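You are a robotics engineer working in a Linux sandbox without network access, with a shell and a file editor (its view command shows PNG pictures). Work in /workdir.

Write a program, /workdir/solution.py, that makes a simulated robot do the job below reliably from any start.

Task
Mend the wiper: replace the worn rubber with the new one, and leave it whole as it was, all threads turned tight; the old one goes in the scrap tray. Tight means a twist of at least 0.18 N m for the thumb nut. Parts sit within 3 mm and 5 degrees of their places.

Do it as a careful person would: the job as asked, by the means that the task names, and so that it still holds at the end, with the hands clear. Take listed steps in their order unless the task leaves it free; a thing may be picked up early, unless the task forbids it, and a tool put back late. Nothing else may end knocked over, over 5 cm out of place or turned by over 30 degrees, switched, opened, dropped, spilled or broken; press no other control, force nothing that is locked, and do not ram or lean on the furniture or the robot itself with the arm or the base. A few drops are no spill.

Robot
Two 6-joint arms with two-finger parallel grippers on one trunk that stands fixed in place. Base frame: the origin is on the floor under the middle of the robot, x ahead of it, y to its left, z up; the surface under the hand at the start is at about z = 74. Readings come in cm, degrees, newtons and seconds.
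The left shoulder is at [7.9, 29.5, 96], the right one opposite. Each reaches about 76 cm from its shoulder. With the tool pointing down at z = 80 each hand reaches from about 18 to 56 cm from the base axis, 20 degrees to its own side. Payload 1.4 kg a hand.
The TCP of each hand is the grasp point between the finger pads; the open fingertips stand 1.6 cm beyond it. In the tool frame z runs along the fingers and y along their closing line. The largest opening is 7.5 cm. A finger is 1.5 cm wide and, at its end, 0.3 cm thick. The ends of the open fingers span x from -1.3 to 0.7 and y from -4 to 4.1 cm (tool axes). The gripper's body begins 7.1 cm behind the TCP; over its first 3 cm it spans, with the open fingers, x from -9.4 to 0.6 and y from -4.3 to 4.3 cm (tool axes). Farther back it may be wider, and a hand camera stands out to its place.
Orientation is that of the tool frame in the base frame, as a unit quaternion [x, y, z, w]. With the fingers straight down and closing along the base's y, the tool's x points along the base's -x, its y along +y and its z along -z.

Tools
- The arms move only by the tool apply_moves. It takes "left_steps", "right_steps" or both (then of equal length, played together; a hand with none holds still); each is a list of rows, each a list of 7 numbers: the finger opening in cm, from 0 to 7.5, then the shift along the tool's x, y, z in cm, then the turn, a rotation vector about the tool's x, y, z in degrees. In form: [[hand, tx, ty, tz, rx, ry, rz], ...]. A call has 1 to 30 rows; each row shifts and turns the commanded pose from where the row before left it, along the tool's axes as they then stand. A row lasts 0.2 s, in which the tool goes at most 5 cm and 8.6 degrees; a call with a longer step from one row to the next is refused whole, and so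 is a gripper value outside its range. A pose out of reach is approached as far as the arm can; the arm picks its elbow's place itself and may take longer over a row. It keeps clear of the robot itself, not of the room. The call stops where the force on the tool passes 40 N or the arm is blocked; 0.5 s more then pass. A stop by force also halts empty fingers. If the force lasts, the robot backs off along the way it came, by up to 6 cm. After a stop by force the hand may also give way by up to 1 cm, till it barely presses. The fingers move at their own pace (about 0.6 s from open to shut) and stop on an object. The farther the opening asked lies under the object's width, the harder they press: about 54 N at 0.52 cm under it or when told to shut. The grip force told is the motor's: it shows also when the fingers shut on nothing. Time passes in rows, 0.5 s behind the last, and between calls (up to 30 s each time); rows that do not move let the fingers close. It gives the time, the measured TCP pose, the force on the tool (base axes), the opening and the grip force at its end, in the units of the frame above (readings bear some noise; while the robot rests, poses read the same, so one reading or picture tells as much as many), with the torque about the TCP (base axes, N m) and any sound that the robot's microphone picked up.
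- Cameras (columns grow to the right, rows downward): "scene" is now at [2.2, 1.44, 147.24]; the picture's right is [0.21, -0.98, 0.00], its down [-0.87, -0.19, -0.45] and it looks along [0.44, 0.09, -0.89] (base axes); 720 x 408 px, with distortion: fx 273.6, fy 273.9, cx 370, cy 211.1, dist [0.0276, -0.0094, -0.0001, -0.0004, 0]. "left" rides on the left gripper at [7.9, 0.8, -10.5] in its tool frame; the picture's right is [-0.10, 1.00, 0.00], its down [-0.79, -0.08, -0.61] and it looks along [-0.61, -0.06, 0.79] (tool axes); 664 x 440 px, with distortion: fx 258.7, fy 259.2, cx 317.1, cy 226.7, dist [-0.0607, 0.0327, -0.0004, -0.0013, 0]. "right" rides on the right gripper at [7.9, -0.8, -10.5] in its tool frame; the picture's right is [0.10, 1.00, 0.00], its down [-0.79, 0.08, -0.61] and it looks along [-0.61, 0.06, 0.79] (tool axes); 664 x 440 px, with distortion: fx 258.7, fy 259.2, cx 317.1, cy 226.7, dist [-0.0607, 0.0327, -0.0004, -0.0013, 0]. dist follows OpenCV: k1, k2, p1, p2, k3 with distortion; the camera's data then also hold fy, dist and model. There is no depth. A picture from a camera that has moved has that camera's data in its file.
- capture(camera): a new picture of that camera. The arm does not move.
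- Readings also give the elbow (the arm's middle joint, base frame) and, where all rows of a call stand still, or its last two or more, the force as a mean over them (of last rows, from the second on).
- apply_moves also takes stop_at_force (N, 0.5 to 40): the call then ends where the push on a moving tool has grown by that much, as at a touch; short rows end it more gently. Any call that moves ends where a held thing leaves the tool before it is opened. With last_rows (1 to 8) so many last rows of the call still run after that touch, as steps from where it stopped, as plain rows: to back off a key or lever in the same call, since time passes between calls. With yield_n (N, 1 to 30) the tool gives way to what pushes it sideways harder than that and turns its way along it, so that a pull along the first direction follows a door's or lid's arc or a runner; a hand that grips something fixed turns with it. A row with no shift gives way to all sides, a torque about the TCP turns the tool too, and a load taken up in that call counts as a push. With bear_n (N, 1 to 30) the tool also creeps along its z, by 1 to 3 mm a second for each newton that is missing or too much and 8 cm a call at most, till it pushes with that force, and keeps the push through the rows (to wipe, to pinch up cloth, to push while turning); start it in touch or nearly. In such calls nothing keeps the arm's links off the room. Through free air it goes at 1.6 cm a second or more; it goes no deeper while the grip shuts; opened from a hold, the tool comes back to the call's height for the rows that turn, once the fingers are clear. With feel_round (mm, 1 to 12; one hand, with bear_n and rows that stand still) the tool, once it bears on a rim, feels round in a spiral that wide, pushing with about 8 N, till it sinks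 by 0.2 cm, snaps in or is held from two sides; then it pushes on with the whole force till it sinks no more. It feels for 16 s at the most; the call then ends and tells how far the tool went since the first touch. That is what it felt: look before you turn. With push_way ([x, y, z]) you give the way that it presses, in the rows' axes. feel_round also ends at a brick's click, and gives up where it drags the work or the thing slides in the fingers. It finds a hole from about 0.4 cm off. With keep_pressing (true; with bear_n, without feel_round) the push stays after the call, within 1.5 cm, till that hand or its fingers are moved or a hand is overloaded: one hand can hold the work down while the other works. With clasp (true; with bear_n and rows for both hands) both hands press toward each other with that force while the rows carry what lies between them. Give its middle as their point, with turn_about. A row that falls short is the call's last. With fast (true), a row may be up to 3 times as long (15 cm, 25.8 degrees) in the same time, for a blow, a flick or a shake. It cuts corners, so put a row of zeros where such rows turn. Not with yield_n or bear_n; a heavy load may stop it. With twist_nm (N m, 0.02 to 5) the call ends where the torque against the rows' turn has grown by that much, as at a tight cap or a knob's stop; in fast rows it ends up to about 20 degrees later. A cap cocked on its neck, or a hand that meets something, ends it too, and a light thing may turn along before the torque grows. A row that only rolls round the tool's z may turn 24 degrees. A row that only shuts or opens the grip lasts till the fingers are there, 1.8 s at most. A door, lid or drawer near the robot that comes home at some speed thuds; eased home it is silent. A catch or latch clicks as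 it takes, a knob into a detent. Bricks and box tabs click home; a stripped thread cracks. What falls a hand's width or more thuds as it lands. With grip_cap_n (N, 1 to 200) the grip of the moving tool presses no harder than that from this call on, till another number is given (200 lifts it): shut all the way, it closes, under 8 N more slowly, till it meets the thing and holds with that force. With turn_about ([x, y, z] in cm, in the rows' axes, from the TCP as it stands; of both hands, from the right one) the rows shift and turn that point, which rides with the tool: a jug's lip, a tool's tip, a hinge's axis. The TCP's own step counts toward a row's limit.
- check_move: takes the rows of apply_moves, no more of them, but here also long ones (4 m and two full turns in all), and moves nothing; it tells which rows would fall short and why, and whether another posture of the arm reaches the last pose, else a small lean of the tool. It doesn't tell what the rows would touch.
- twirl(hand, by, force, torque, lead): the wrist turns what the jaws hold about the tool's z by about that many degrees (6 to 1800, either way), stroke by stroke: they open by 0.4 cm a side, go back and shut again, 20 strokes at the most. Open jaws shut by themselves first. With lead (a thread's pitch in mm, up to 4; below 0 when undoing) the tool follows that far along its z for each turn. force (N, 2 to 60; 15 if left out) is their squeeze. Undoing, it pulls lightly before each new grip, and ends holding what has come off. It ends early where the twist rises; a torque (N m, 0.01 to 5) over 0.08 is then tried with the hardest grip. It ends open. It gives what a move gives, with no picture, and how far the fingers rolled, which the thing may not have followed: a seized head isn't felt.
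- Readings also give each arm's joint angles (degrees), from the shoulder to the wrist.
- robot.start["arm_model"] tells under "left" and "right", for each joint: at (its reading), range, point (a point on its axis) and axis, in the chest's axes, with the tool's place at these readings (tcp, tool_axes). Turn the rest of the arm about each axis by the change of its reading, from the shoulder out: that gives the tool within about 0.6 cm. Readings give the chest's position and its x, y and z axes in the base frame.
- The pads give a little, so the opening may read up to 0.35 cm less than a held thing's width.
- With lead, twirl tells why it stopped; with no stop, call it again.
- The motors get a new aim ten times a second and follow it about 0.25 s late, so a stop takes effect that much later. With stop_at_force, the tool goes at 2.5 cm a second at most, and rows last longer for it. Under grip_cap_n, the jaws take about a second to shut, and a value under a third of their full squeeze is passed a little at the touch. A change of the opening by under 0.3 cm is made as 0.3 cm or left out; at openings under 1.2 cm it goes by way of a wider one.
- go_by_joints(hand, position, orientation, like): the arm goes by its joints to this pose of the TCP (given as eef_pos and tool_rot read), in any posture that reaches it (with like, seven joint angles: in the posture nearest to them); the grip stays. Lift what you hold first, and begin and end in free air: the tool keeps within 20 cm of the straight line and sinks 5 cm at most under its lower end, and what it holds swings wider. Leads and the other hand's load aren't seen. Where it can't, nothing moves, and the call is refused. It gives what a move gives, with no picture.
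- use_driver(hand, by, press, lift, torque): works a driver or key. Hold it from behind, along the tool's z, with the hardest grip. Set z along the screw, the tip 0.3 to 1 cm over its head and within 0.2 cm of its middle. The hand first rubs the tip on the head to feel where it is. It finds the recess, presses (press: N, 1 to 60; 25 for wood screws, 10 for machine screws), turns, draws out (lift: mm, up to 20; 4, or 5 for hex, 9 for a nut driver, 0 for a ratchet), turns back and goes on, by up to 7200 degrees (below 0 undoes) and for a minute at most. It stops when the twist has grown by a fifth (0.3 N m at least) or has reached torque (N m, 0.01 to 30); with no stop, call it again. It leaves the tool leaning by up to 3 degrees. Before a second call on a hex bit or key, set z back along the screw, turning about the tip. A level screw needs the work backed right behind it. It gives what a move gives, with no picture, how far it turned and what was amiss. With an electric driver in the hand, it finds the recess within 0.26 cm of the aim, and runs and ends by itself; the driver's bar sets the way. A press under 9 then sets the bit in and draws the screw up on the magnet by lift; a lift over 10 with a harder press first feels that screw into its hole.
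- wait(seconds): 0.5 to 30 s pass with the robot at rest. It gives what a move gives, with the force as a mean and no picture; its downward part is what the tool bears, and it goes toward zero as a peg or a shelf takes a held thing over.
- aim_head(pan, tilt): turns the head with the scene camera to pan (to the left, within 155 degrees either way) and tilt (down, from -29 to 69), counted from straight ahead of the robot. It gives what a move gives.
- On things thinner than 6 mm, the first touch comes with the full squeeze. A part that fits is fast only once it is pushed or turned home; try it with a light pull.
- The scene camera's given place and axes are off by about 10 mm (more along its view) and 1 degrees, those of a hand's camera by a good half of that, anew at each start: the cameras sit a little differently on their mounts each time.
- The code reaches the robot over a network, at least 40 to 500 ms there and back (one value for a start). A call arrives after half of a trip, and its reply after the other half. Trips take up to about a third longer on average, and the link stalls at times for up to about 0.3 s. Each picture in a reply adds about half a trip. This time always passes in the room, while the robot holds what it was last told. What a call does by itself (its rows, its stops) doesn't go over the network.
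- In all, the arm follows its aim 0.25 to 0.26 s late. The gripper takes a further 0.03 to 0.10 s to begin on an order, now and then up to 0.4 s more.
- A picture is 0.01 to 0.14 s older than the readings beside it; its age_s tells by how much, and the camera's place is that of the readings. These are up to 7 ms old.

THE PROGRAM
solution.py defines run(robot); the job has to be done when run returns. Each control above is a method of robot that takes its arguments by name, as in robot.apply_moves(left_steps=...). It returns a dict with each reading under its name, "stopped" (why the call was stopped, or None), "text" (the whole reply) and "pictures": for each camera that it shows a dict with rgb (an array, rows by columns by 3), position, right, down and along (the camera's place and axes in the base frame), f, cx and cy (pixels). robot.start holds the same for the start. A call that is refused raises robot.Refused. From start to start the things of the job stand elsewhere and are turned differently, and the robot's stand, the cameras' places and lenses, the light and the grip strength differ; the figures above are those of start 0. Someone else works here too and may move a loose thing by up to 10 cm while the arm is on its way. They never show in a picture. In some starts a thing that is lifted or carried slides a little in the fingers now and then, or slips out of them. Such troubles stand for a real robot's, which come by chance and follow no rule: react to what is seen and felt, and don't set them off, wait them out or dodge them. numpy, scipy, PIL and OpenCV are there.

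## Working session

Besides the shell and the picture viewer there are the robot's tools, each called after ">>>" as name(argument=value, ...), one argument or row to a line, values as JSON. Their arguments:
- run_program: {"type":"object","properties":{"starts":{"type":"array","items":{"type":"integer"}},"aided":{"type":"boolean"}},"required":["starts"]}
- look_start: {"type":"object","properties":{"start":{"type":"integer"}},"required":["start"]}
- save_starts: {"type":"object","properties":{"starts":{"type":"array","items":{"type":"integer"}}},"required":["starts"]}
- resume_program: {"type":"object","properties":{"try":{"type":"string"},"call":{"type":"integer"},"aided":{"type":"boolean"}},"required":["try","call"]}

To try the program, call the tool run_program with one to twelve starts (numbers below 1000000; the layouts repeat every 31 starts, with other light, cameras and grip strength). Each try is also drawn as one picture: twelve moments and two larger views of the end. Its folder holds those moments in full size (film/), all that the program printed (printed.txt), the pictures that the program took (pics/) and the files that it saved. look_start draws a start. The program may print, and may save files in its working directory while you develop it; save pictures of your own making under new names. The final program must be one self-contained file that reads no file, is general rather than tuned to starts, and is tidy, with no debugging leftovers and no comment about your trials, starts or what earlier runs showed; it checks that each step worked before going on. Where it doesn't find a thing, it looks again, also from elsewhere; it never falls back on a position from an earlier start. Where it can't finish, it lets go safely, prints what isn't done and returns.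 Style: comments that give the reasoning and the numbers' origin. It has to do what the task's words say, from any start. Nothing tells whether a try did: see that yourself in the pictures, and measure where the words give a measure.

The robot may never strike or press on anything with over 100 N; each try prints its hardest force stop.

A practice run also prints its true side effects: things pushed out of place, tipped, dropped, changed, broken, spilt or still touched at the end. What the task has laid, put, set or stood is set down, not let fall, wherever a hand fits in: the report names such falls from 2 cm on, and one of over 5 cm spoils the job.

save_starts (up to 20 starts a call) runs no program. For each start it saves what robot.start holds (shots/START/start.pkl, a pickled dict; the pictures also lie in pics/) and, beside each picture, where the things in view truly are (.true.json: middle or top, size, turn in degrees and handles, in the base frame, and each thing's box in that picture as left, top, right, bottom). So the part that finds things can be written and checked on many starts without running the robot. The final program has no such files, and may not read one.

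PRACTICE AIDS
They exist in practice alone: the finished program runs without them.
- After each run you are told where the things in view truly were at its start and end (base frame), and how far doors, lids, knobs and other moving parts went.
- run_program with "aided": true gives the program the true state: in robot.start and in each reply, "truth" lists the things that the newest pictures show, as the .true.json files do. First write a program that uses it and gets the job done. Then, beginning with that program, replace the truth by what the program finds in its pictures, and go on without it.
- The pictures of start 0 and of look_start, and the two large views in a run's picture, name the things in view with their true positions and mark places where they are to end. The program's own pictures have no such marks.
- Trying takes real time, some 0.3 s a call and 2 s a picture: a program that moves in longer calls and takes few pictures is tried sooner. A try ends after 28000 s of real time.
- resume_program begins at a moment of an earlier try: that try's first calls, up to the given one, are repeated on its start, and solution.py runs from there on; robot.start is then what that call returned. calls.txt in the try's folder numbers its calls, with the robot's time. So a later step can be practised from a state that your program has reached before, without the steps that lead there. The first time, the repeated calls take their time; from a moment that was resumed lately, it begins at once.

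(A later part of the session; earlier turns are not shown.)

```bash
cd /workdir; cat src/p2_things.py
```

```text
# ---------------------------------------------------------------------------------------------
# The things of the job
# ---------------------------------------------------------------------------------------------

# Sizes in the wiper's frame, measured in the pictures; a box is its two opposite corners.
RUBBER = np.array([[-11, -3.2, 0.6], [11, 1.3, 1.5]])
BAR = np.array([[-11, -1.09, 1.5], [11, 1.09, 2.5]])
PLATE = np.array([[-11, -1.6, 0], [11, 3.7, 0.6]])
GRIP = np.array([[-11, 3.7, 0], [11, 7.6, 3.0]])
WHOLE = np.array([[-11, -3.2, 0], [11, 7.6, 4.0]])
TRAY = np.array([[-13, -5, 0], [13, 5, 2.2]])
BOARD = np.array([[-12.5, -7, 0], [12.5, 7, 0.6]])
NUT = np.array([[-1.25, -1.25, 0], [1.25, 1.25, 1.5]])  # in its own frame
NUT_HEAD, NUT_NECK = (0.53, 1.5), 0.63                  # heights of its head; radius under that
NUT_MIDDLE = np.array([0, 0, np.mean(NUT_HEAD)])
STUDS = (-6, 6)
STUD_TOP, STUD_RADIUS = 3.6, 0.29
TRAY_FLOOR = 0.4

# Weights of red, green and blue in which each thing stands out from what lies beside it.
ORANGE, GREEN, YELLOW = np.array([1, 0, -1]), np.array([-1, 1, 0]), np.array([0.3, 0.7, -1])
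NAVY, DARKER, ANY = np.array([-1, 0, 0.6]), -np.ones(3) / 3, np.zeros(3)


def drum_edges(eye, radius, heights, colour):
    """The outline of a cylinder on the z axis."""
    near, far = (circle((0, 0, z), radius, colour, int(20 * radius) // 2 * 2)
                 for z in sorted(heights, key=lambda z: abs(z - eye[2])))
    facing = ((eye - near[:, :3]) * near[:, 6:9]).sum(1) > 0
    edges = [near[~facing], far[facing]]
    if np.linalg.norm(eye[:2]) > abs(eye[2] - near[0, 2]):
        side = np.r_[-eye[1], eye[0], 0] / np.linalg.norm(eye[:2])
        edges += [segment(*(radius * s + [0, 0, z] for z in heights), s, colour, 0.3) for s in (side, -side)]
    return np.vstack(edges)


def nut_edges(eye, colour, foot=np.zeros(3)):
    """The outline of a nut's head, of as much of its neck as shows, and of its bore."""
    eye = eye - foot
    neck = drum_edges(eye, NUT_NECK, (0, NUT_HEAD[0]), ANY)
    ray = eye - neck[:, :3]
    on_head = neck[:, :2] + ray[:, :2] * (NUT_HEAD[0] - neck[:, 2:3]) / ray[:, 2:]
    stands_out = np.linalg.norm(on_head, axis=1) > NUT[1, 0] + 0.15
    neck[stands_out, 9:12] = colour
    edges = [drum_edges(eye, NUT[1, 0], NUT_HEAD, colour), neck[stands_out | (eye[2] < NUT_HEAD[0])]]
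    if abs(eye[2] - NUT_MIDDLE[2]) > 0.35 * np.linalg.norm(eye[:2]):
        edges.append(circle((0, 0, NUT[int(eye[2] > 0), 2]), 0.3, -YELLOW, 8))
    return np.vstack(edges) + np.r_[foot, np.zeros(10)]


def stud_edges(eye, u, foot):
    """The outline of a stud from the height `foot` up. Bare steel may be light or dark."""
    toward = eye[:2] - [u, 0]
    side = np.r_[-toward[1], toward[0], 0] / (np.linalg.norm(toward) + 1e-9)
    rim = circle((u, 0, STUD_TOP - 0.05), STUD_RADIUS, ANY, 14)
    return np.vstack([rim[rim[:, 6:8] @ toward < 0]] + [
        segment([u, 0, foot] + STUD_RADIUS * s, [u, 0, STUD_TOP] + STUD_RADIUS * s, s, ANY, 0.25)
        for s in (side, -side)])


def hole_edges(box, radius, colour):
    return np.vstack([circle((u, 0, box[1, 2]), radius, colour, 16) for u in STUDS])


class Thing:
    """Something on the table: its box, its colour, and where it was last seen."""
    lopsided = False        # whether it differs from itself turned half round
    tumbled = False         # whether it lies on another side than its foot

    def __init__(self, name, box, colour):
        self.name, self.box, self.colour, self.pose = name, box, colour, None
        self.fallen = False     # it may lie aslant, or on top of something

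    @property
    def corners(self):
        return list(itertools.product(*self.box.T))

    @property
    def width(self):
        return np.ptp(self.box[:, 1])

    @property
    def middle(self):
        return apply(self.pose, self.box.mean(0))

    @property
    def patches(self):
        return [(self.colour, self.box)]

    @property
    def face(self):
        """Height of the coloured face over the table."""
        return self.box[1, 2] - self.box[0, 2]

    def gripped(self, width):
        """Its shape in jaws that read this width."""
        return self.shape

    def on_table(self, p, yaw):
        return lying((p[0], p[1], TABLE - self.box[0, 2]), yaw)

    def laid(self, pose):
        return self.on_table(pose[:2, 3], yaw_of(pose))

    def yaws(self, around, span, step):
        """The headings that a search has to try."""
        return around + np.arange(-span, span + 1, step)

    def likenesses(self, pose):
        """The poses that look like this one in a map of colours."""
        return [pose] + [self.reversed(pose)] * self.lopsided

    def seen_at(self, pose, eye):
        """Note a sighting; it may show that a fallen thing lies flat on the table after all."""
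        self.pose = pose
        if self.fallen and np.abs(gap(pose, self.laid(pose)) / [1, 1, 0.45, 5, 5, 1]).max() < 1:
            self.fallen, self.pose = False, self.laid(pose)

    def fitting_grasp(self, arm):
        """Square across the middle with the fingertips level with the underside, and turned so
        that the arm can hold it over the wiper at the work place."""
        return down((0, self.box.mean(0)[1], self.box[0, 2] + FINGERTIP), 0 if arm.side > 0 else 180)

    def reversed(self, pose):
        """The pose that fills the same box the other way round."""
        middle = self.box.mean(0)[1]
        return pose @ shift(y=middle) @ turn(z=180) @ shift(y=-middle)


class Rubber(Thing):
    lopsided = True

    def __init__(self, name, colour, contrast):
        super().__init__(name, RUBBER, colour)
        self.contrast = contrast

    def shape(self, eye):
        return np.vstack([self.outline(eye), hole_edges(RUBBER, 0.35, -self.contrast)])

    def gripped(self, width):
        """Rubber gives in the jaws: it narrows to their reading and the 0.07 cm that the pads give."""
        def shape(eye):
            edges, middle = self.shape(eye), RUBBER.mean(0)[1]
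            edges[:, 1] = middle + (edges[:, 1] - middle) * (width + 0.07) / np.ptp(RUBBER[:, 1])
            return edges
        return shape

    def outline(self, eye):
        """The new rubber's sides are as green as its top; the worn one's are nearly black."""
        if self.colour == "green":
            return silhouette(RUBBER, eye, self.contrast)
        return top_edges(RUBBER, self.contrast)


class Bar(Thing):
    def __init__(self):
        super().__init__("clamp bar", BAR, "navy")

    def shape(self, eye):
        # Against the light its top turns pale, so its edges may go either way.
        return np.vstack([silhouette(BAR, eye, ANY), hole_edges(BAR, 0.385, ANY)])


class Nut(Thing):
    """Its frame stays level even when it tumbles; `axis` then tells where its top points."""

    def __init__(self):
        super().__init__("thumb nut", NUT, "brass")
        self.axis = np.array([0, 0, 1])

    @property
    def tumbled(self):
        return self.axis[2] < 0.94      # its tilt is seen to 10 degrees; leaning on its head it has 42

    def shape(self, eye):
        return nut_edges(eye, YELLOW)

    def gripped(self, width):
        """Brass mirrors: between the dark fingers it may be lighter or darker than what is behind."""
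        return lambda eye: nut_edges(eye, ANY)

    def yaws(self, around, span, step):
        return [around]

    def likenesses(self, pose):
        ways = [(0, 0), (0, 180), *itertools.product(range(0, 360, 45), (45, 90, 135))]
        return [pose @ lying(NUT_MIDDLE, yaw) @ turn(y=tilt) @ shift(*-NUT_MIDDLE) for yaw, tilt in ways]

    def seen_at(self, pose, eye):
        """Its size tells how far off it is only to a centimetre. Unless it is well over the
        table, it is where the line of sight meets the height at which it would lie there."""
        middle, level = apply(pose, NUT_MIDDLE), levelled(self.pose)
        self.axis = pose[:3, 2] @ level[:3, :3]
        self.fallen = self.fallen or self.tumbled
        height = self.lying_height(level)
        if self.fallen and middle[2] < height + 0.7:
            middle = eye + (middle - eye) * (eye[2] - height) / (eye[2] - middle[2])
            self.fallen = self.tumbled
        self.pose = frame(level[:3, :3], middle - NUT_MIDDLE)

    def lying_height(self, pose):
        """The height of its head's middle when it is on the table, turned like this pose."""
        up = pose[2, :3] @ self.axis
        rims = [(NUT_NECK, 0), (NUT[1, 0], NUT_HEAD[0]), (NUT[1, 0], NUT_HEAD[1])]
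        return TABLE + max(np.sqrt(abs(1 - up ** 2)) * radius + up * (NUT_MIDDLE[2] - z) for radius, z in rims)

    def righting_pitch(self, held):
        """The tool's pitch at which it is upright, if it is held so."""
        x, _, z = held[:3, :3] @ self.axis
        return np.degrees(np.arctan2(x, -z))

    def fitting_grasp(self, arm):
        return down((0, 0, FINGERTIP), 0)


class Tray(Thing):
    def __init__(self):
        super().__init__("scrap tray", TRAY, "red")

    def shape(self, eye):
        return silhouette(TRAY, eye, np.array([1, -1, 0]))


class Wiper(Thing):
    """The handle with whatever is on it; `nuts` tells how far over the bar each nut sits."""

    def __init__(self, rubber):
        super().__init__("wiper", WHOLE, None)
        self.rubber, self.bar, self.nuts = rubber, True, {u: 0.0 for u in STUDS}

    @property
    def patches(self):
        if not self.bar:
            return self.rubber.patches if self.rubber else []
        lip = np.array([RUBBER[0], [RUBBER[1, 0], BAR[0, 1], RUBBER[1, 2]]])
        return [(self.rubber.colour, lip), ("navy or brass", BAR)]

    @property
    def face(self):
        return 2.0 if self.bar else RUBBER[1, 2]

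    def add(self, strip):
        self.bar, self.rubber = (True, self.rubber) if isinstance(strip, Bar) else (False, strip)

    def remove(self, strip):
        self.bar, self.rubber = False, self.rubber if isinstance(strip, Bar) else None

    def yaws(self, around, span, step):
        """Without the bar its colours look the same turned half round."""
        return super().yaws(around, span if self.bar else min(span, 60), step)

    def shape(self, eye):
        feet = [np.array([u, 0, BAR[1, 2] + lift]) for u, lift in self.nuts.items()]
        if self.rubber is None:
            edges = np.vstack([top_edges(PLATE, ANY)] + [stud_edges(eye, u, PLATE[1, 2]) for u in STUDS])
            return unhidden(edges[edges[:, 1] < PLATE[1, 1] - 0.2], eye, [GRIP])
        slack = self.rubber.colour == "green" or len(self.nuts) < 2     # once opened, the strips have play
        edges = loose(self.rubber.outline(eye), slack)
        if self.bar:
            # Behind the bar, 2 mm of rubber lie in its shade: unless hidden, they make the outline.
            bar = silhouette(BAR, eye, NAVY - GREEN * (self.rubber.colour == "green"))
            back = silhouette(RUBBER, eye, DARKER)
            back = unhidden(back[back[:, 1] > RUBBER[1, 1] - 0.01], eye, [BAR])
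            if len(back) > 10:
                bar = bar[bar[:, 1] < BAR[1, 1] - 0.01]
            edges = np.vstack([edges[edges[:, 1] < BAR[0, 1] - 0.2], loose(back, slack), loose(bar, 2 * slack)])
        edges = unhidden(edges, eye, [GRIP] + [BAR] * self.bar + [NUT + foot for foot in feet])
        top = BAR[1, 2] if self.bar else RUBBER[1, 2]
        return np.vstack([edges] + [nut_edges(eye, ANY, foot) for foot in feet]
                         + [stud_edges(eye, u, top) for u in STUDS if u not in self.nuts])


def clearance(box, poses, others):
    """For a box at each of the poses, its distance to the nearest of the other things."""
    (x0, y0, _), (x1, y1, _) = box
    points = [(x, y, 0) for x in np.linspace(x0, x1, 2 + int((x1 - x0) / 2))
              for y in np.linspace(y0, y1, 2 + int((y1 - y0) / 2))]
    points, least = np.array([apply(pose, points) for pose in poses]), np.full(len(poses), np.inf)
    for other in others:
        local = apply(inverse(levelled(other.pose)), points)[..., :2]
        beyond = np.maximum(other.box[0, :2] - local, local - other.box[1, :2])
        distance = np.linalg.norm(np.maximum(beyond, 0), axis=-1) + np.minimum(beyond.max(-1), 0)
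        least = np.minimum(least, distance.min(1))
    return least


# --- searching the table from above ---

CELL = 0.25
PLAN_X = np.arange(14, 76, CELL)        # ends before the leaflet, whose drawings have the same colours
PLAN_Y = np.arange(-56, 56, CELL)


def ramp(value, low, high):
    return np.clip((value - low) / (high - low), 0, 1)


class Plan:
    """A view redrawn from straight above at one height, as maps of how much each cell has of
    each thing's colour. Colours count relative to the table's, which cancels light and tint."""

    def __init__(self, view, height):
        x, y = np.meshgrid(PLAN_X, PLAN_Y, indexing="ij")
        uv = view.pixels(np.eye(4), np.stack([x, y, np.full_like(x, TABLE + height)], -1))
        self.seen = view.shows(uv)
        level = np.log(np.maximum(view.sample(uv, cv2.GaussianBlur(view.image, (0, 0), 0.7)), 0) + 6)
        maps = np.stack([level[..., 0] - level[..., 1], level[..., 2] - level[..., 1], level[..., 1]], -1)
        plain = self.seen & (np.abs(maps[..., :2]).max(-1) < 0.25)
        if plain.sum() > 100:
            plain &= maps[..., 2] > np.percentile(maps[plain, 2], 70) - 0.5
            maps -= np.median(maps[plain], axis=0)
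        red, blue, light = np.moveaxis(maps, -1, 0)     # logarithms: red and blue over green, green
        self.light = light
        self.colours = {
            "green": ramp(-red, 0.2, 0.45),
            "red": ramp(red, 0.45, 0.7) * ramp(blue + 0.5 * red, 0.0, 0.2),
            "orange": ramp(red, 0.2, 0.34) * ramp(-blue - 0.4 * red, 0.0, 0.12),
            "brass": ramp(-blue - 1.3 * np.abs(red), 0.15, 0.4),
            "navy": ramp(-light, 0.2, 0.5) * ramp(blue - red, 0.06, 0.18) * ramp(red, -0.3, -0.2),
        }
        self.colours["navy or brass"] = np.maximum(self.colours["navy"], self.colours["brass"])
        wood = ramp(red, 0.05, 0.11) * ramp(-blue, 0.1, 0.18) * ramp(-red, -0.32, -0.24)
        self.colours["wood or green"] = np.maximum(wood, self.colours["green"])

    def near_edge(self):
        """The x at which the table ends towards the robot: there the whole row turns dark."""
        rows = np.median(self.light[:, np.abs(PLAN_Y) < 30], axis=1)
        steps = np.flatnonzero((rows[4:] - rows[:-4] > 0.2) & (PLAN_X[4:] < 30))
        return PLAN_X[steps.max() + 2] if len(steps) else PLAN_X[0]

    def search(self, patches, yaws, near=None, avoid=()):
        """Best place for a pattern of (colour, box) patches: its score (1 at best), x and y, yaw.

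        A patch gains where it covers its colour, and loses where it covers another or where its
        colour goes on beyond it. What is out of sight counts neither way. With `near`, only
        places count that a thing may have been moved to from there.
        """
        half = int((max(np.abs(box[:, :2]).max() for _, box in patches) * 1.15 + 1.5) / CELL)
        grid = np.stack(np.meshgrid(*[np.arange(-half, half + 1) * CELL] * 2, indexing="ij"), -1)
        allowed = np.ones(self.seen.shape, bool) if near is None else \
            np.hypot(PLAN_X[:, None] - near[0], PLAN_Y - near[1]) < 15
        for place in avoid:
            allowed &= np.hypot(PLAN_X[:, None] - place[0], PLAN_Y - place[1]) > 4.5
        best = (-1.0, (0, 0), 0)
        for yaw in yaws:
            local, score, area = grid @ rotation((0, 0, yaw))[:2, :2], 0, 0
            for colour, box in patches:
                beyond = np.maximum(box[0, :2] - local, local - box[1, :2]).max(-1)
                inside, around = ramp(-beyond, -CELL / 2, CELL / 2), (beyond > 0.3) & (beyond < 1.3)
                has = (self.colours[colour] * self.seen).astype(np.float32)
                score = score + self.correlate(has, 1.4 * inside - 0.5 * around) \
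                    - self.correlate(self.seen, 0.4 * inside)
                area += inside.sum()
            i, j = np.unravel_index(np.where(allowed, score, -np.inf).argmax(), score.shape)
            if score[i, j] / area > best[0]:
                best = (score[i, j] / area, (PLAN_X[i], PLAN_Y[j]), yaw)
        return best

    @staticmethod
    def correlate(image, kernel):
        return cv2.filter2D(image.astype(np.float32), -1, kernel.astype(np.float32),
                            borderType=cv2.BORDER_CONSTANT)
```

```bash
cd /workdir; cat src/p3_arm.py
```

```text
# ---------------------------------------------------------------------------------------------
# Arms
# ---------------------------------------------------------------------------------------------

JOINTS = [0, 1, 3, 4, 5, 6]      # the third reading belongs to a joint that this arm lacks
ELBOW, ROLL = 2, 5

# The joints as measured on this robot, in degrees of command ahead of the reading.
SAG = np.array([0, -0.17, -0.2, 0, 0, -0.08])               # middle of the friction band
SLIDING = np.array([0.36, 1.3, 0.75, 0.8, 0.6, 0.58])       # lead that keeps a joint going
BREAKAWAY = np.array([0.52, 1.45, 1.05, 0.95, 0.88, 0.8])   # lead that starts it
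PULSE_GAIN = np.array([0.55, 1.1, 1.0, 0.8, 0.7, 0.7])      # travel per degree of lead beyond that
LEAST_STEP = np.array([0.06, 0.15, 0.25, 0.1, 0.08, 0.08])  # scatter of the smallest step
STIFFNESS = np.array([1.4, 1.4, 1.4, 0.175, 0.175, 0.175])  # N m per degree
JOINT_SETS = [np.array(s, bool) for s in itertools.product((0, 1), repeat=6) if any(s)]

# The outermost points of a hand in tool axes: the corners of its body, and its camera. As
# check_move tells, the robot keeps them ahead of x = 16, the camera only if it is under z = 84.
HAND = np.array([*itertools.product((-9.4, 0.6), (-6.3, 6.3), [-7.1]), (9.6, 0, -9.2)])
BODY_FRONT, BODY_TOP = 17, 84

FINGERTIP = 1.6     # the fingertips stand this far beyond the TCP
HOVER = 0.5         # a landing starts this high, clear of the heights' errors
WIDE_OPEN = 7.5
FULL_GRIP = 200     # the grip cap that lifts the cap


class Arm:
    """One arm, steered in joint space.

    Its joints are soft, stick by a degree or so, and read some degrees off their true angles.
    So the arm keeps a model of itself with these offsets, plans joint angles with it, leads each
    joint by its friction, and turns the result into rows. `pose` is the tool's true pose as far
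    as the model knows it.
    """

    def __init__(self, robot, name):
        self.robot, self.name = robot, name
        self.side = 1 if name == "left" else -1
        model, chest = robot.start["arm_model"][name], np.array(robot.start["chest position"])
        self.zero = np.array(model["at"])[JOINTS]
        self.limits = np.array(model["range"])[JOINTS]
        self.points = np.array(model["point"])[JOINTS] + chest
        self.axes = np.array(model["axis"])[JOINTS]
        self.axes /= np.linalg.norm(self.axes, axis=1)[:, None]
        self.home = frame(Rotation.from_matrix(np.array(model["tool_axes"]).T).as_matrix(),
                          np.array(model["tcp"]) + chest)
        self.base = self.points[0, :2]
        self.hand_length = np.linalg.norm(self.home[:3, 3] - self.points[3])
        self.offsets, self.rise = np.zeros(6), 0.0      # true angles and height over the read ones
        self.read(robot.start)
        self.aim_q, self.aim_pose = self.q, self.chain(self.q)[0]    # what the motors were told
        self.anchored = self.parked = False
        self.load = self.held = None        # the thing carried, and its pose in the tool's frame
        self.opening = WIDE_OPEN
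        self.mount = inverse(self.aim_pose) @ View(robot.start["pictures"][name]).camera

    # --- kinematics ---

    def chain(self, q):
        """Tool pose at these joint angles, and its Jacobian (cm and degrees per degree)."""
        T, axes, points = np.eye(4), [], []
        for axis, point, angle in zip(self.axes, self.points, q - self.zero):
            axes.append(T[:3, :3] @ axis)
            points.append(apply(T, point))
            R = rotation(axis * angle)
            T = T @ frame(R, point - R @ point)
        T = T @ self.home
        linear = np.radians(np.cross(axes, T[:3, 3] - np.array(points)))
        return T, np.vstack([linear.T, np.array(axes).T])

    def fk(self, q):
        return raised(self.chain(q + self.offsets)[0], self.rise)

    def jacobian(self, q):
        return self.chain(q + self.offsets)[1]

    def ik(self, T, q):
        q = np.array(q, float)
        for _ in range(25):
            A, J = self.chain(q + self.offsets)
            error = gap(raised(A, self.rise), T)
            if np.abs(error).max() < 1e-3:
                break
            step = np.linalg.solve(J.T @ J + 1e-5 * np.eye(6), J.T @ error)
            q += step * min(1, 20 / np.abs(step).max())
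        return q

    def bearing(self, p):
        return np.degrees(np.arctan2(p[1] - self.base[1], p[0] - self.base[0]))

    def posture(self, T, roll=None):
        """Elbow-up joint angles for a pose with the fingers roughly down."""
        bearing = self.bearing(T[:2, 3])
        if roll is None:
            roll = self.side * wrap(yaw_of(T) - bearing)
        return self.ik(T, [-self.side * bearing, 30, 100, 50, 90, roll])

    def reaches(self, T, elbow=48):
        """Whether the arm gets to this pose with its elbow bent this much, with room to spare in
        its joints, and clear of the robot's body."""
        q = self.posture(T)
        x, _, z = apply(self.chain(q)[0], HAND).T
        clear = (x[:-1] > BODY_FRONT).all() and (x[-1] > BODY_FRONT or z[-1] > BODY_TOP)
        inside = (q > self.limits[:, 0] + 5).all() and (q < self.limits[:, 1] - 5).all()
        return clear and inside and elbow < q[ELBOW] < 145 and np.abs(gap(self.fk(q), T)).max() < 0.05

    def yaw_at_roll(self, p, roll, pitch=0):
        """The tool's yaw at point p when the last joint stands at `roll`."""
        yaw = self.bearing(p) + self.side * roll
        for _ in range(5):
            yaw += 0.9 * self.side * (roll - self.posture(down(p, yaw, pitch), roll)[ROLL])
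        return yaw

    def way(self, q, T, step, swing):
        """Poses from the joint angles q to T that turn the way round which the last joint allows.

        It is the wrist that goes straight, for that keeps the whole way within reach.
        """
        A, change = self.fk(q), self.posture(T) - q
        yaw = self.side * (change[ROLL] - change[0])
        g = gap(A, frame(rotation((0, 0, -yaw)) @ T[:3, :3], T[:3, 3]))
        n = max(1, int(np.ceil(max(np.linalg.norm(g[:3]) / step,
                                   (abs(yaw) + np.linalg.norm(g[3:])) / swing))))
        poses = []
        for t in np.arange(1, n + 1) / n:
            pose = moved(moved(A, g * t), np.r_[0, 0, 0, 0, 0, yaw * t])
            pose[:2, 3] += self.hand_length * (pose[:2, 2] - (1 - t) * A[:2, 2] - t * T[:2, 2])
            poses.append(pose)
        return poses

    # --- readings and rows ---

    def read(self, reply):
        """Take in a reply. The TCP reads finer than the joints do, so it refines their angles."""
        q = np.array(reply[self.name + "_joint angles"])[JOINTS]
        told = frame(Rotation.from_quat(reply[self.name + "_tool_rot"]).as_matrix(),
                     reply[self.name + "_eef_pos"])
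        T, J = self.chain(q)
        weight = np.array([100, 100, 100, 15, 15, 15])      # inverse rounding of the readings
        self.q = q + np.linalg.lstsq(np.vstack([J * weight[:, None], 25 * np.eye(6)]),
                                     np.r_[gap(T, told) * weight, np.zeros(6)], rcond=None)[0]
        self.width = reply[self.name + "_gripper_width"]
        self.twist = reply[self.name + "_moment"][2]
        return reply

    @property
    def pose(self):
        return self.fk(self.q)

    def play(self, aims, **options):
        """Send joint aims as rows, one aim a row. Returns whether all of them ran."""
        aims = np.array(aims)
        if (aims < self.limits[:, 0]).any() or (aims > self.limits[:, 1]).any():
            raise Stuck(f"the {self.name} arm cannot reach that far")
        for first in range(0, len(aims), 30):
            rows = []
            for q in aims[first:first + 30]:
                # Rows count to 0.01 and add up, so the aim is tracked as rounded.
                step = to_vector(inverse(self.aim_pose) @ self.chain(q)[0]).round(2)
                rows.append([float(self.opening), *step.tolist()])
                self.aim_q, self.aim_pose = q, self.aim_pose @ from_vector(step)
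            reply = self.read(self.robot.apply_moves(**{self.name + "_steps": rows}, **options))
            if reply["stopped"] or "out of reach" in reply["text"]:
                self.aim_q, self.aim_pose = self.q, self.chain(self.q)[0]
                self.anchored = False
                if self.load:
                    raise Stuck(f"the {self.name} hand is stopped or has lost the {self.load.name}")
                return False
        return True

    def anchor(self):
        """After a stop of either arm the motors' aim is only roughly known; a pose in the base
        frame fixes it."""
        q = self.ik(raised(self.pose, 0.5), self.q)
        T = self.chain(q)[0]
        position = T[:3, 3].round(2)
        quaternion = Rotation.from_matrix(T[:3, :3]).as_quat().round(3)
        try:
            self.read(self.robot.go_by_joints(hand=self.name, position=position.tolist(),
                                              orientation=quaternion.tolist()))
        except self.robot.Refused:
            return
        self.aim_q, self.aim_pose = q, frame(Rotation.from_quat(quaternion).as_matrix(), position)
        self.anchored = True

    # --- moves ---

    def ease(self, aims):
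        """Play the aims, slowly where the arm is nearly straight: with the elbow under 45 degrees
        the forearm falls behind its reading, by centimetres, if it turns over 10 degrees a second."""
        eased = [self.aim_q]
        for q in aims:
            last = eased[-1]
            most = np.interp(min(q[ELBOW], last[ELBOW]), (38, 55), (2, 14))      # degrees a row
            n = max(1, int(np.ceil(abs(q[ELBOW] - last[ELBOW]) / most)))
            eased += [last + (q - last) * t for t in np.arange(1, n + 1) / n]
        return self.play(eased[1:], fast=True)

    def move(self, *poses, step=3.0):
        """Through free air by straight lines; good to about a centimetre."""
        aims = [self.aim_q]
        for T in poses:
            for A in self.way(aims[-1], T, step, 4 * step):
                aims.append(self.ik(A, aims[-1]))
        return self.ease(aims[1:])

    def follow(self, poses, press=0.0, rest=True):
        """Along a path with each joint led by its friction; good to 1 or 2 mm.

        `press` is a downward force. It is made of joint torques, because a lower aim would
        also bend the soft wrist sideways.
        """
        q, goal, lead, aims = self.q, self.q, np.zeros(6), []
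        for T in poses:
            q = self.ik(T, q)
            going = np.abs(q - goal) > 0.6 * LEAST_STEP
            lead = np.where(going, np.sign(q - goal), lead)
            goal = np.where(going, q, goal)
            torque = -press * np.degrees(self.jacobian(q)[2]) / 100
            aims.append(goal + SAG + lead * SLIDING + torque / STIFFNESS)
        if rest:
            aims += [aims[-1], q + SAG]
        return self.ease(aims)

    def glide(self, T, step=0.4, **options):
        return self.follow(self.way(self.q, T, step, 7.5 * step), **options)

    def relax(self):
        """Aim where the arm is: it stops pushing, and its links no longer bend."""
        self.play([self.q + SAG], fast=True)

    def open(self, width):
        self.opening = width
        self.play([self.aim_q])

    def grip(self, force=FULL_GRIP):
        self.opening = 0.0
        self.play([self.aim_q], grip_cap_n=force)

    def trim(self, miss, tries=10):
        """Pulse single joints until every entry of miss(q) lies within 1.

        A sticking joint cannot creep, but a short lead beyond its breakaway makes it jump by a
        known amount. Each jump scatters, so as few joints as will do are used.
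        """
        breakaway, joints = np.array([BREAKAWAY, BREAKAWAY]), np.arange(6)
        for _ in range(tries):
            q, error = self.q, miss(self.q)
            if np.abs(error).max() < 1:
                return True
            J = np.array([(error - miss(q + d)) / 0.02 for d in 0.02 * np.eye(6)]).T
            leverage, plans = (J ** 2).sum(0), []
            for used in JOINT_SETS:
                A, step = J[:, used], np.zeros(6)
                step[used] = np.linalg.solve(A.T @ A + np.diag(0.02 * leverage[used] + 0.05),
                                             A.T @ error)
                scatter = (leverage * (LEAST_STEP ** 2 + (0.15 * step) ** 2))[used].sum()
                plans.append((((error - J @ step) ** 2).sum() + scatter, step))
            step = min(plans, key=lambda plan: plan[0])[1]
            sign, size, upward = np.sign(step), np.abs(step), (step > 0).astype(int)
            lead = breakaway[upward, joints] + size + np.minimum(size, 1.5) * (0.9 / PULSE_GAIN - 1)
            self.play([q + SAG + sign * lead] * 2 + [q + SAG + step], fast=True)
            # Friction differs from place to place: learn from how far each joint went.
            went = (self.q - q) * sign
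            better = np.clip(0.5 * (0.9 * size - went) / PULSE_GAIN, -0.25, 0.25)
            breakaway[upward, joints] += np.abs(sign) * np.where(went < 0.3 * size,
                                                                 0.15 * BREAKAWAY, better)
        return np.abs(miss(self.q)).max() < 1

    def settle(self, T, within):
        """Bring the tool to T; `within` holds the tolerances of shift and turn in base axes."""
        return self.trim(lambda q: gap(self.fk(q), T) / within)

    def nod(self, dz):
        """Lower or lift the tool by the shoulder alone. The other joints stay stuck as they
        are, which makes this the arm's one move that repeats to a few tenths of a millimetre."""
        q, step = self.q, np.zeros(6)
        step[1] = dz / self.jacobian(q)[2, 1]
        lead, n = np.sign(step) * SLIDING, int(np.ceil(abs(dz) / 0.2))
        aims = [q + SAG + lead + step * t for t in np.arange(1, n + 1) / n]
        self.play(aims + [aims[-1], q + SAG + step], fast=True)

    def poise(self, held, goal, hover, within):
        """Hover where a nod takes the frame `held` (in the tool's frame) to the pose `goal`."""
        def height(q):
            return (self.fk(q) @ held)[2, 3]

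        def miss(q):
            landed, tick = q.copy(), np.array([0, 0.1, 0, 0, 0, 0])
            for _ in range(2):
                z = height(landed)
                landed += tick * (goal[2, 3] - z) / (height(landed + tick) - z)
            error = gap(self.fk(landed) @ held, goal)
            error[2] = goal[2, 3] + hover - height(q)
            return error / within
        return self.trim(miss)

    def land(self, held, goal, within, press=4.0):
        """Nod the frame `held` down on the goal and so far beyond that it presses with this force
        if something is there. Returns the height over the goal at which it came to rest."""
        self.poise(held, goal, HOVER, within)
        lever = self.jacobian(self.q)[2, 1]
        depth = press * np.degrees(lever) / 100 / STIFFNESS[1] * lever
        self.nod(goal[2, 3] - depth - (self.pose @ held)[2, 3])
        return (self.pose @ held)[2, 3] - goal[2, 3]

    # --- the hand's camera ---

    def picture(self):
        return self.robot.capture(camera=self.name)["pictures"][self.name]

    def look(self):
        view = View(self.picture(), self.pose @ self.mount)
        view.usable &= ~hand_outline(view, self.mount, self.width)
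        return view
```

```bash
cd /workdir; cat src/p4_job.py
```

```text
# ---------------------------------------------------------------------------------------------
# Finding, taking and putting things
# ---------------------------------------------------------------------------------------------

CARRY = 4.7         # loads and fingertips travel this high: just over the nuts, the tallest things
ELBOWS = (48, 28)   # the least bend of the elbow: as wished, and if nothing else reaches
TIP = 40            # the most pitch; the hand's body or its camera then is 1.5 cm over the table ...
SWEEP = np.array([[-16, -6.5, 0], [14, 6.5, 0]])    # ... somewhere in this box round the fingertips
ROOM = 2.0          # the jaws open this much wider than what they are to take

# How far a thing may lie from its guessed pose: shift and turn, in its own axes.
LOOSE = (2, 2, 1.5, 4, 4, 6)            # before the arm has learnt its offsets
FAIR = (1.5, 1.5, 0.5, 1, 1, 5)         # after that
CLOSE = (1, 1, 0.1, 0.3, 0.3, 3)        # flat on the table where the arm has learnt them
TOUCHED = (1, 1, 0.1, 1, 1, 3)          # when its height has been felt
IN_JAWS = (0.5, 0.2, 0.3, 2, 4, 2)
FALLEN = (2, 2, 1.5, 12, 12, 8)
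SEEN = 0.55         # share of a shape's edges that a true fit finds; false ones stay under 0.45

# Tolerances (shift and turn) of a grasp that has to be exact, and of one at the end of the reach.
EXACT, ROUGH = (0.15, 0.15, 0.1, 1.2, 1.2, 1.5), (0.4, 0.4, 0.3, 2.5, 2.5, 3)


def grasps(box, low, most_lean=9, most_offset=8):
    """Ways to take a long box across its width, plainest first, as tool poses in its frame.

    The lowest point of the fingers comes to the height `low`. Pitch and an offset along the box
    gain reach at no risk; a lean twists the thing, so it comes last.
    """
    most_offset = min(most_offset, box[1, 0] // 2 * 2)
    ways = itertools.product(np.arange(-most_offset, most_offset + 1, 2), range(-30, 21, 10),
                             range(-most_lean, most_lean + 1, 3), (0, 180))
    for offset, pitch, lean, yaw in sorted(ways, key=lambda w: abs(w[0]) / 2 + abs(w[1]) / 10 + abs(w[2])):
        lift = np.abs(np.sin(np.radians([pitch, lean]))) @ [0.6, (np.ptp(box[:, 1]) + ROOM) / 2]
        yield down((offset, box.mean(0)[1], low + lift), yaw, pitch, lean) @ shift(z=-FINGERTIP)


class Bench:
    """The two arms and the things on the table."""

    def __init__(self, robot):
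        self.robot = robot
        self.arms = self.left, self.right = Arm(robot, "left"), Arm(robot, "right")
        self.worn, self.new = Rubber("worn rubber", "orange", ORANGE), Rubber("new rubber", "green", GREEN)
        self.wiper, self.bar, self.tray = Wiper(self.worn), Bar(), Tray()
        self.board = Thing("board", BOARD, "wood or green")
        self.nuts = {u: Nut() for u in STUDS}
        self.head_error, self.table_edge = np.zeros(3), None
        self.mishaps = 0        # in the step at hand

    def others(self, thing):
        """The other things that lie on the table by themselves."""
        things = [self.wiper, self.tray, self.board, self.new, self.worn, self.bar, *self.nuts.values()]
        return [other for other in things if other is not thing and other.pose is not None]

    def twins(self, thing):
        """Places of things that look the same as this one."""
        if not isinstance(thing, Nut):
            return []
        return [other.middle for other in self.others(thing) if isinstance(other, Nut)] + \
            [apply(self.wiper.pose, (u, 0, 0)) for u in self.wiper.nuts]

    # --- getting about ---

    def travel(self, arm, goal, low=None):
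        """Up until everything is cleared, over, and down; a load hangs `low` under the TCP."""
        if not arm.anchored:
            arm.anchor()
        # Friction lets a plain move sag by a centimetre. A load goes low instead, and exactly.
        height = TABLE + CARRY + (FINGERTIP + 1.5 if low is None else low)
        over = [raised(T, max(0, height - T[2, 3])) for T in (arm.pose, goal)]
        if low is None and np.abs(gap(arm.pose, goal)[[0, 1, 5]] / [2, 2, 15]).max() < 1 and \
                goal[2, 3] < arm.pose[2, 3] - 1:
            arrived = arm.glide(goal, 0.8)      # nearly straight down
        elif low is None:
            arrived = arm.move(*over, goal)
        else:
            arrived = (arm.glide(over[0], 0.8, rest=False)
                       and arm.follow(arm.way(arm.q, over[1], 2.0, 10), rest=False)
                       and arm.glide(goal, 0.8))
        if not arrived:
            raise Stuck(f"the {arm.name} arm is stopped on its way")

    def park(self, arm):
        """Out to its own side, clear of the other arm and of the head's view."""
        if not arm.parked:
            self.travel(arm, down((26, 34 * arm.side, 93), 15 * arm.side))
            arm.parked = True

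    def use(self, arm):
        self.park(self.right if arm is self.left else self.left)
        if arm.parked:
            arm.parked = arm.anchored = False
        return arm

    def nearest_arms(self, p):
        return sorted(self.arms, key=lambda arm: np.linalg.norm(p[:2] - arm.base))

    def viewpoint(self, arm, target, height, swing=0):
        """A tool pose with the camera this high over the target, which shows ahead of the fingers."""
        yaw = arm.bearing(target) + swing
        for pitch in (0, -10, -20, -30, -40, 10, 20):
            back = height * np.tan(np.radians(20 - pitch))
            T = down(apply(lying(target, yaw), (-back, 0, height)), yaw, pitch) @ shift(*-arm.mount[:3, 3])
            if arm.reaches(T):
                return T
        return None

    # --- finding ---

    def survey(self, *things):
        """Find the things with the head's camera, to within 2 or 3 cm."""
        for arm in self.arms:
            self.park(arm)
        missing = [thing for thing in things if thing.patches]
        for pan in (0, 25, -25):
            if not missing:
                return
            self.robot.aim_head(pan=pan, tilt=62)
            view = View(self.robot.capture(camera="scene")["pictures"]["scene"])
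            view.camera = shift(*self.head_error) @ view.camera
            if self.table_edge is None:
                self.table_edge = Plan(view, 0).near_edge()
            for thing in list(missing):
                score, place, yaw = Plan(view, thing.face).search(
                    thing.patches, thing.yaws(0, 180, 6), avoid=self.twins(thing))
                note('survey', thing.name, '%.2f' % score, np.array(place), yaw)
                if score > 0.3:
                    thing.pose = thing.on_table(place, yaw)
                    missing.remove(thing)
        if missing:
            raise Stuck(f"the {missing[0].name} is nowhere to be seen")

    def guesses(self, view, thing):
        """Lists of poses that the thing may have: where it was, then farther and farther off."""
        last = levelled(thing.pose)
        yield thing.likenesses(thing.pose) if thing.fallen else [last]
        if not thing.patches:
            yield [scan(view, thing.shape, last, 2, 4)]
            yield [scan(view, thing.shape, last, 12, 30)]
            return
        table = thing.laid(last)[2, 3]
        for span, step in ((9, 3), (180, 6)):
            poses = []
            for z in table + np.array([0, 1.5, 3]) if thing.fallen else [last[2, 3]]:
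                _, place, yaw = Plan(view, thing.face + z - table).search(
                    thing.patches, thing.yaws(yaw_of(last), span, step), last[:2, 3], self.twins(thing))
                poses += thing.likenesses(lying((*place, z), yaw))
            yield poses

    def sight(self, arm, thing, spread=FAIR, view=None):
        """Look from where the hand is and update the thing's pose. Returns the fit, or None."""
        view, fits, fitter = view or arm.look(), [], Fit if isinstance(thing, Nut) else best_fit
        for guesses in self.guesses(view, thing):
            fits += [fitter(view, thing.shape, guess, FALLEN if thing.fallen else spread) for guess in guesses]
            fit = max(fits, key=lambda fit: fit.merit)
            if fit.share > 0.75:
                break
        note('sight', thing.name, gap(thing.pose, fit.pose), '%.2f %d' % (fit.share, fit.count))
        if fit.share < SEEN:
            return None
        thing.seen_at(fit.pose, view.camera[:3, 3])
        return fit

    def find(self, arm, thing, spread=FAIR):
        """Go and look at a thing: where it was, then from other sides, then with the head."""
        for again in (False, True):
            if again:
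                self.survey(thing)
            for height, swing in ((21, 0), (28, 40), (28, -40)):
                T = self.viewpoint(arm, thing.middle, height, swing)
                if T is not None:
                    self.travel(self.use(arm), T)
                    if self.sight(arm, thing, spread):
                        return
        raise Stuck(f"the {arm.name} hand cannot find the {thing.name}")

    def calibrate(self, arm, poses):
        """Learn the arm's joint offsets: seen from any pose, the wiper has to lie at one place,
        flat on the table."""
        sightings, start = [], self.wiper.laid(self.wiper.pose)
        x = np.r_[arm.offsets, arm.rise, np.zeros(3)]

        def wiper(x):
            return moved(start, np.r_[x[7:9], 0, 0, 0, x[9]])

        def misfit(x):
            # The wrist's readings are the least sure; the table's height is good to a few mm.
            errors = [weight @ to_vector(inverse(raised(arm.chain(q + x[:6])[0], x[6]) @ seen) @ wiper(x))
                      for q, seen, weight in sightings]
            return np.concatenate(errors + [x[:7] / [1, 1.5, 2, 3, 3, 3, 0.3]])

        for T in poses:
            self.travel(arm, T)
            arm.relax()
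            fit = self.sight(arm, self.wiper, LOOSE)
            if fit:
                # Besides the fit's own error, the links bend by some tenths of a mm and a degree.
                spread = fit.covariance + np.diag([0.04, 0.04, 0.04, 0.3, 0.3, 0.15]) ** 2
                sightings.append((arm.q, inverse(arm.pose) @ fit.pose,
                                  np.linalg.cholesky(np.linalg.inv(spread)).T))
                x = least_squares(misfit, x, loss="soft_l1").x
                arm.offsets, arm.rise, self.wiper.pose = x[:6], x[6], wiper(x)
        note('cal', x, np.std([gap(wiper(x), arm.fk(q) @ seen) for q, seen, _ in sightings], 0))
        if len(sightings) < len(poses) / 2:
            raise Stuck(f"the {arm.name} hand's camera does not make out the wiper")

    def free_place(self, thing, wish, yaw, room, suits=lambda pose: True):
        """The pose nearest to the wish with this much room round it, of those that suit."""
        places = list(itertools.product(np.arange(22, 43), wish[1] + np.arange(-14, 15)))
        poses = [thing.on_table(p, yaw) for p in places]
        free = np.minimum(clearance(thing.box, poses, self.others(thing)),
                          [apply(pose, thing.corners)[:, 0].min() - self.table_edge for pose in poses])
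        cost = np.linalg.norm(np.array(places) - wish, axis=1) + 10 * np.maximum(0, room - free)
        for k in np.argsort(cost):
            if free[k] > 0.5 and suits(poses[k]):
                return poses[k]
        raise Stuck(f"there is no room for the {thing.name}")

    # --- taking and putting ---

    def take(self, arm, thing, grasp, box, within, force=FULL_GRIP, touch=False, spread=FAIR):
        """Close the jaws on this box of a thing, with two looks at it on the way down."""
        width = np.ptp(box[:, 1])
        arm.opening = width + ROOM
        self.travel(self.use(arm), raised(thing.pose @ grasp, 6))
        seen = self.sight(arm, thing, spread)
        if seen:
            self.travel(arm, raised(thing.pose @ grasp, 2))
            before, seen = thing.middle, self.sight(arm, thing, spread)
        if not seen or np.linalg.norm(thing.middle - before) > 1.5:
            raise Stuck(f"the {thing.name} is no longer where it was")
        arm.glide(raised(thing.pose @ grasp, HOVER * touch))
        if touch:
            self.touch_down(arm, thing, grasp, within)
        else:
            arm.settle(thing.pose @ grasp, within)
        arm.grip(force)
        note('took', thing.name, arm.width, gap(thing.pose @ grasp, arm.pose))
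        if abs(arm.width - width) > 0.45:
            raise Stuck(f"the {arm.name} hand has missed the {thing.name}")
        arm.held = inverse(arm.pose) @ thing.pose

    def touch_down(self, arm, thing, grasp, within):
        """Land the open fingertips beside the thing. That tells its height, and with the height
        known one picture tells its place; if that is off, land anew."""
        for again in range(3):
            if again:
                arm.nod(HOVER)
            thing.pose = raised(thing.pose, arm.land(np.eye(4), thing.pose @ grasp, within))
            if not self.sight(arm, thing, TOUCHED):
                thing.fallen = True
                raise Stuck(f"the fingers have not come down beside the {thing.name}")
            note('touch', gap(arm.pose, thing.pose @ grasp))
            if (np.abs(gap(arm.pose, thing.pose @ grasp)[:2]) < 0.1 + np.array(within[:2])).all():
                return

    def let_go(self, arm):
        arm.load = arm.held = None
        arm.relax()
        if not arm.opening:
            arm.open(min(arm.width + 1.4, WIDE_OPEN))
        if arm.pose[2, 3] < TABLE + 8:
            arm.glide(raised(arm.pose, 3.0), 0.8)

    def check_load(self, arm):
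        """See how the load sits in the fingers now, for it may have slid. Returns the view."""
        view, shape = arm.look(), arm.load.gripped(arm.width)
        if arm.width < arm.load.width - 0.9:
            raise Stuck(f"the {arm.load.name} has slipped out")
        fits = [Fit(view, shape, arm.pose @ arm.held, IN_JAWS)]
        if fits[0].share < 0.75:
            fits += [Fit(view, shape, arm.pose @ shift(x, 0, z) @ turn(y=pitch) @ arm.held, IN_JAWS)
                     for x, z, pitch in itertools.product((-0.8, 0, 0.8), (0, 0.5), (-10, 0, 10))]
        fit = max(fits, key=lambda fit: fit.merit * (1.2 if fit is fits[0] else 1))
        note('load', arm.load.name, to_vector(inverse(arm.pose @ arm.held) @ fit.pose), '%.2f %d' % (fit.share, fit.count))
        if fit.share > SEEN:
            arm.held = inverse(arm.pose) @ fit.pose
        view.hide(arm.pose @ arm.held, arm.load.box)
        return view

    def lift(self, arm, thing, height):
        """Lift what the jaws have closed on, which now is the arm's load."""
        arm.load, thing.pose, thing.fallen = thing, None, False
        arm.glide(raised(arm.pose, height))
        return self.check_load(arm)

    def carry(self, arm, pose):
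        low = arm.pose[2, 3] - apply(arm.pose @ arm.held, arm.load.corners)[:, 2].min()
        self.travel(arm, pose @ inverse(arm.held), low)

    def holds_well(self, arm, pose, grasp, elbow=ELBOWS[0]):
        return arm.reaches(pose @ grasp, elbow) and arm.reaches(raised(pose @ grasp, 6), elbow)

    def reachable(self, arm, places):
        """The first of the places that the arm can bring its load to."""
        for elbow, place in itertools.product((*ELBOWS, ELBOWS[1] - 8), places):
            if self.holds_well(arm, place, inverse(arm.held), elbow):
                return place
        raise Stuck(f"there is no place within reach for the {arm.load.name}")

    def put(self, arm, places):
        """Set the load down at one of the places. Aiming 4 mm too deep presses with about 3 N."""
        thing, place = arm.load, self.reachable(arm, places)
        self.carry(arm, raised(place, 1.0))
        self.check_load(arm)
        arm.glide(raised(place @ inverse(arm.held), -0.4), rest=False)
        pose = arm.pose @ arm.held
        note('put', thing.name, gap(place, pose))
        thing.pose, thing.fallen = lying((*pose[:2, 3], place[2, 3]), yaw_of(pose)), thing.tumbled
        self.let_go(arm)

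    def resting_places(self, arm, thing):
        """Free places on the arm's own side from which it can take a strip as it is to be fitted."""
        return [self.free_place(thing, (32, 27 * arm.side), -90 + turned, 2.5,
                                lambda pose: self.holds_well(arm, pose, thing.fitting_grasp(arm)))
                for turned in (0, 30 * arm.side, -30 * arm.side)]

    def nut_places(self, arm, nut):
        """Where to put down a held nut. A tumbled one goes where the hand has room to tip."""
        if not nut.tumbled:
            p = self.free_place(nut, (28, 17 * arm.side), 0, 3.5)[:3, 3]
            return [lying(p, arm.bearing(p) + swing - yaw_of(arm.held)) for swing in (0, 45, -45)]
        yaw, pitch = 90 * arm.side, nut.righting_pitch(arm.held)
        p = self.free_place(Thing("tipped hand", SWEEP, None), (32, 30 * arm.side), yaw, 2.0)[:3, 3]
        poses = [down(p, yaw, np.clip(pitch, -most, most)) @ arm.held for most in (TIP, 20)]
        return [shift(*[p[0], p[1], nut.lying_height(T)] - apply(T, NUT_MIDDLE)) @ T for T in poses]

    def lay_aside(self, arm):
        places = self.nut_places if isinstance(arm.load, Nut) else self.resting_places
        self.put(arm, places(arm, arm.load))

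    def one_of(self, choices, lack):
        """The best of the choices; after mishaps a later one, so as not to repeat them."""
        best = list(itertools.islice(choices, self.mishaps + 1))
        if not best:
            raise Stuck(lack)
        return best[-1]

    def choose_grasp(self, arm, pose, choices, places):
        """A grasp with which the arm reaches a thing at this pose and at one of the places."""
        return self.one_of((grasp for here, there, grasp in itertools.product(ELBOWS, ELBOWS, choices)
                            if self.holds_well(arm, pose, grasp, here)
                            and any(self.holds_well(arm, place, grasp, there) for place in places)),
                           f"the {arm.name} arm does not reach far enough")

    def pick_up_for(self, arm, thing, places):
        """Take a loose thing in whichever way lets the arm bring it to one of the places."""
        grasp = self.choose_grasp(arm, thing.pose, grasps(thing.box, thing.box[0, 2] + 0.2 * thing.fallen), places)
        note('stage', to_vector(grasp))
        self.take(arm, thing, grasp, thing.box, ROUGH, touch=not thing.fallen)
        self.lift(arm, thing, 1.5)

    def pick_up_stray_nut(self, arm, nut):
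        """Take a nut across its head, wherever and however it lies.

        A tumbled nut is righted by tipping the hand one way to take it and the other way to put
        it down. Each time that turns it by up to 80 degrees: from upside down on to its edge,
        and from there upright. Beside the wiper the jaws had best close along its side.
        """
        beside = abs(apply(inverse(self.wiper.pose), nut.middle)[0]) < WHOLE[1, 0]
        best_yaw = yaw_of(self.wiper.pose) + 90 * beside - yaw_of(nut.pose)
        yaws = best_yaw + np.arange(0, 360, 30) if abs(nut.axis[2]) > 0.94 else \
            np.degrees(np.arctan2(nut.axis[1], nut.axis[0])) + np.array([0, 180])
        ranked = []
        for yaw, pitch in itertools.product(yaws, range(-TIP, TIP + 1, 10)):
            grasp = down((0, 0, NUT_HEAD[0]), yaw, pitch) @ shift(z=-FINGERTIP)
            roomy = clearance(SWEEP, [nut.pose @ turn(z=yaw)], self.others(nut))[0] > 0
            left = max(0, abs(nut.righting_pitch(inverse(grasp))) - TIP) if roomy else 180
            if roomy or abs(pitch) <= 20:
                ranked.append((3 * left + abs(pitch) + 30 * abs(np.sin(np.radians(yaw - best_yaw))), grasp))
        grasp = self.one_of((grasp for _, grasp in sorted(ranked, key=lambda entry: entry[0])
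                             if self.holds_well(arm, nut.pose, grasp, ELBOWS[1])),
                            f"the {arm.name} nut lies out of reach")
        note('stray', nut.axis, nut.pose[:3, 3], to_vector(nut.pose @ grasp), nut.righting_pitch(inverse(grasp)))
        truth('thumb')
        self.take(arm, nut, grasp, NUT, ROUGH)
        self.lift(arm, nut, 1.5)

    def pick_up(self, arm, thing):
        """Take a loose thing as it is to be fitted. If it lies too far off or askew for that,
        first lay it down near the hand."""
        fitting = thing.fitting_grasp(arm)
        for _ in range(5):
            self.find(arm, thing)
            if isinstance(thing, Nut) and not thing.fallen:
                thing.pose = thing.pose @ turn(z=arm.bearing(thing.middle) - yaw_of(thing.pose))
            elif isinstance(thing, Bar) and not self.holds_well(arm, thing.pose, fitting):
                thing.pose = thing.reversed(thing.pose)
            crowded = isinstance(thing, Nut) and clearance(NUT, [thing.pose], [self.wiper])[0] < 1.5
            if not (thing.fallen or crowded) and self.holds_well(arm, thing.pose, fitting):
                self.take(arm, thing, fitting, thing.box, EXACT, touch=True)
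                self.lift(arm, thing, 1.5)
                return
            if isinstance(thing, Nut):
                self.pick_up_stray_nut(arm, thing)
            else:
                self.pick_up_for(arm, thing, self.resting_places(arm, thing))
            self.lay_aside(arm)
        raise Stuck(f"the {thing.name} does not come to lie within reach")

    def free_hands(self):
        """After a mishap: set down what is still held, and note where a lost thing has fallen."""
        for arm in self.arms:
            if arm.load and arm.width > arm.load.width - 0.9:
                try:
                    self.lay_aside(arm)
                except (Stuck, self.robot.Refused):
                    pass
            if arm.load:
                note('DROPPED', arm.load.name, arm.width, (arm.pose @ arm.held)[:3, 3])
                arm.load.pose, arm.load.fallen = arm.load.laid(arm.pose @ arm.held), True
            if not arm.parked:
                self.let_go(arm)
```

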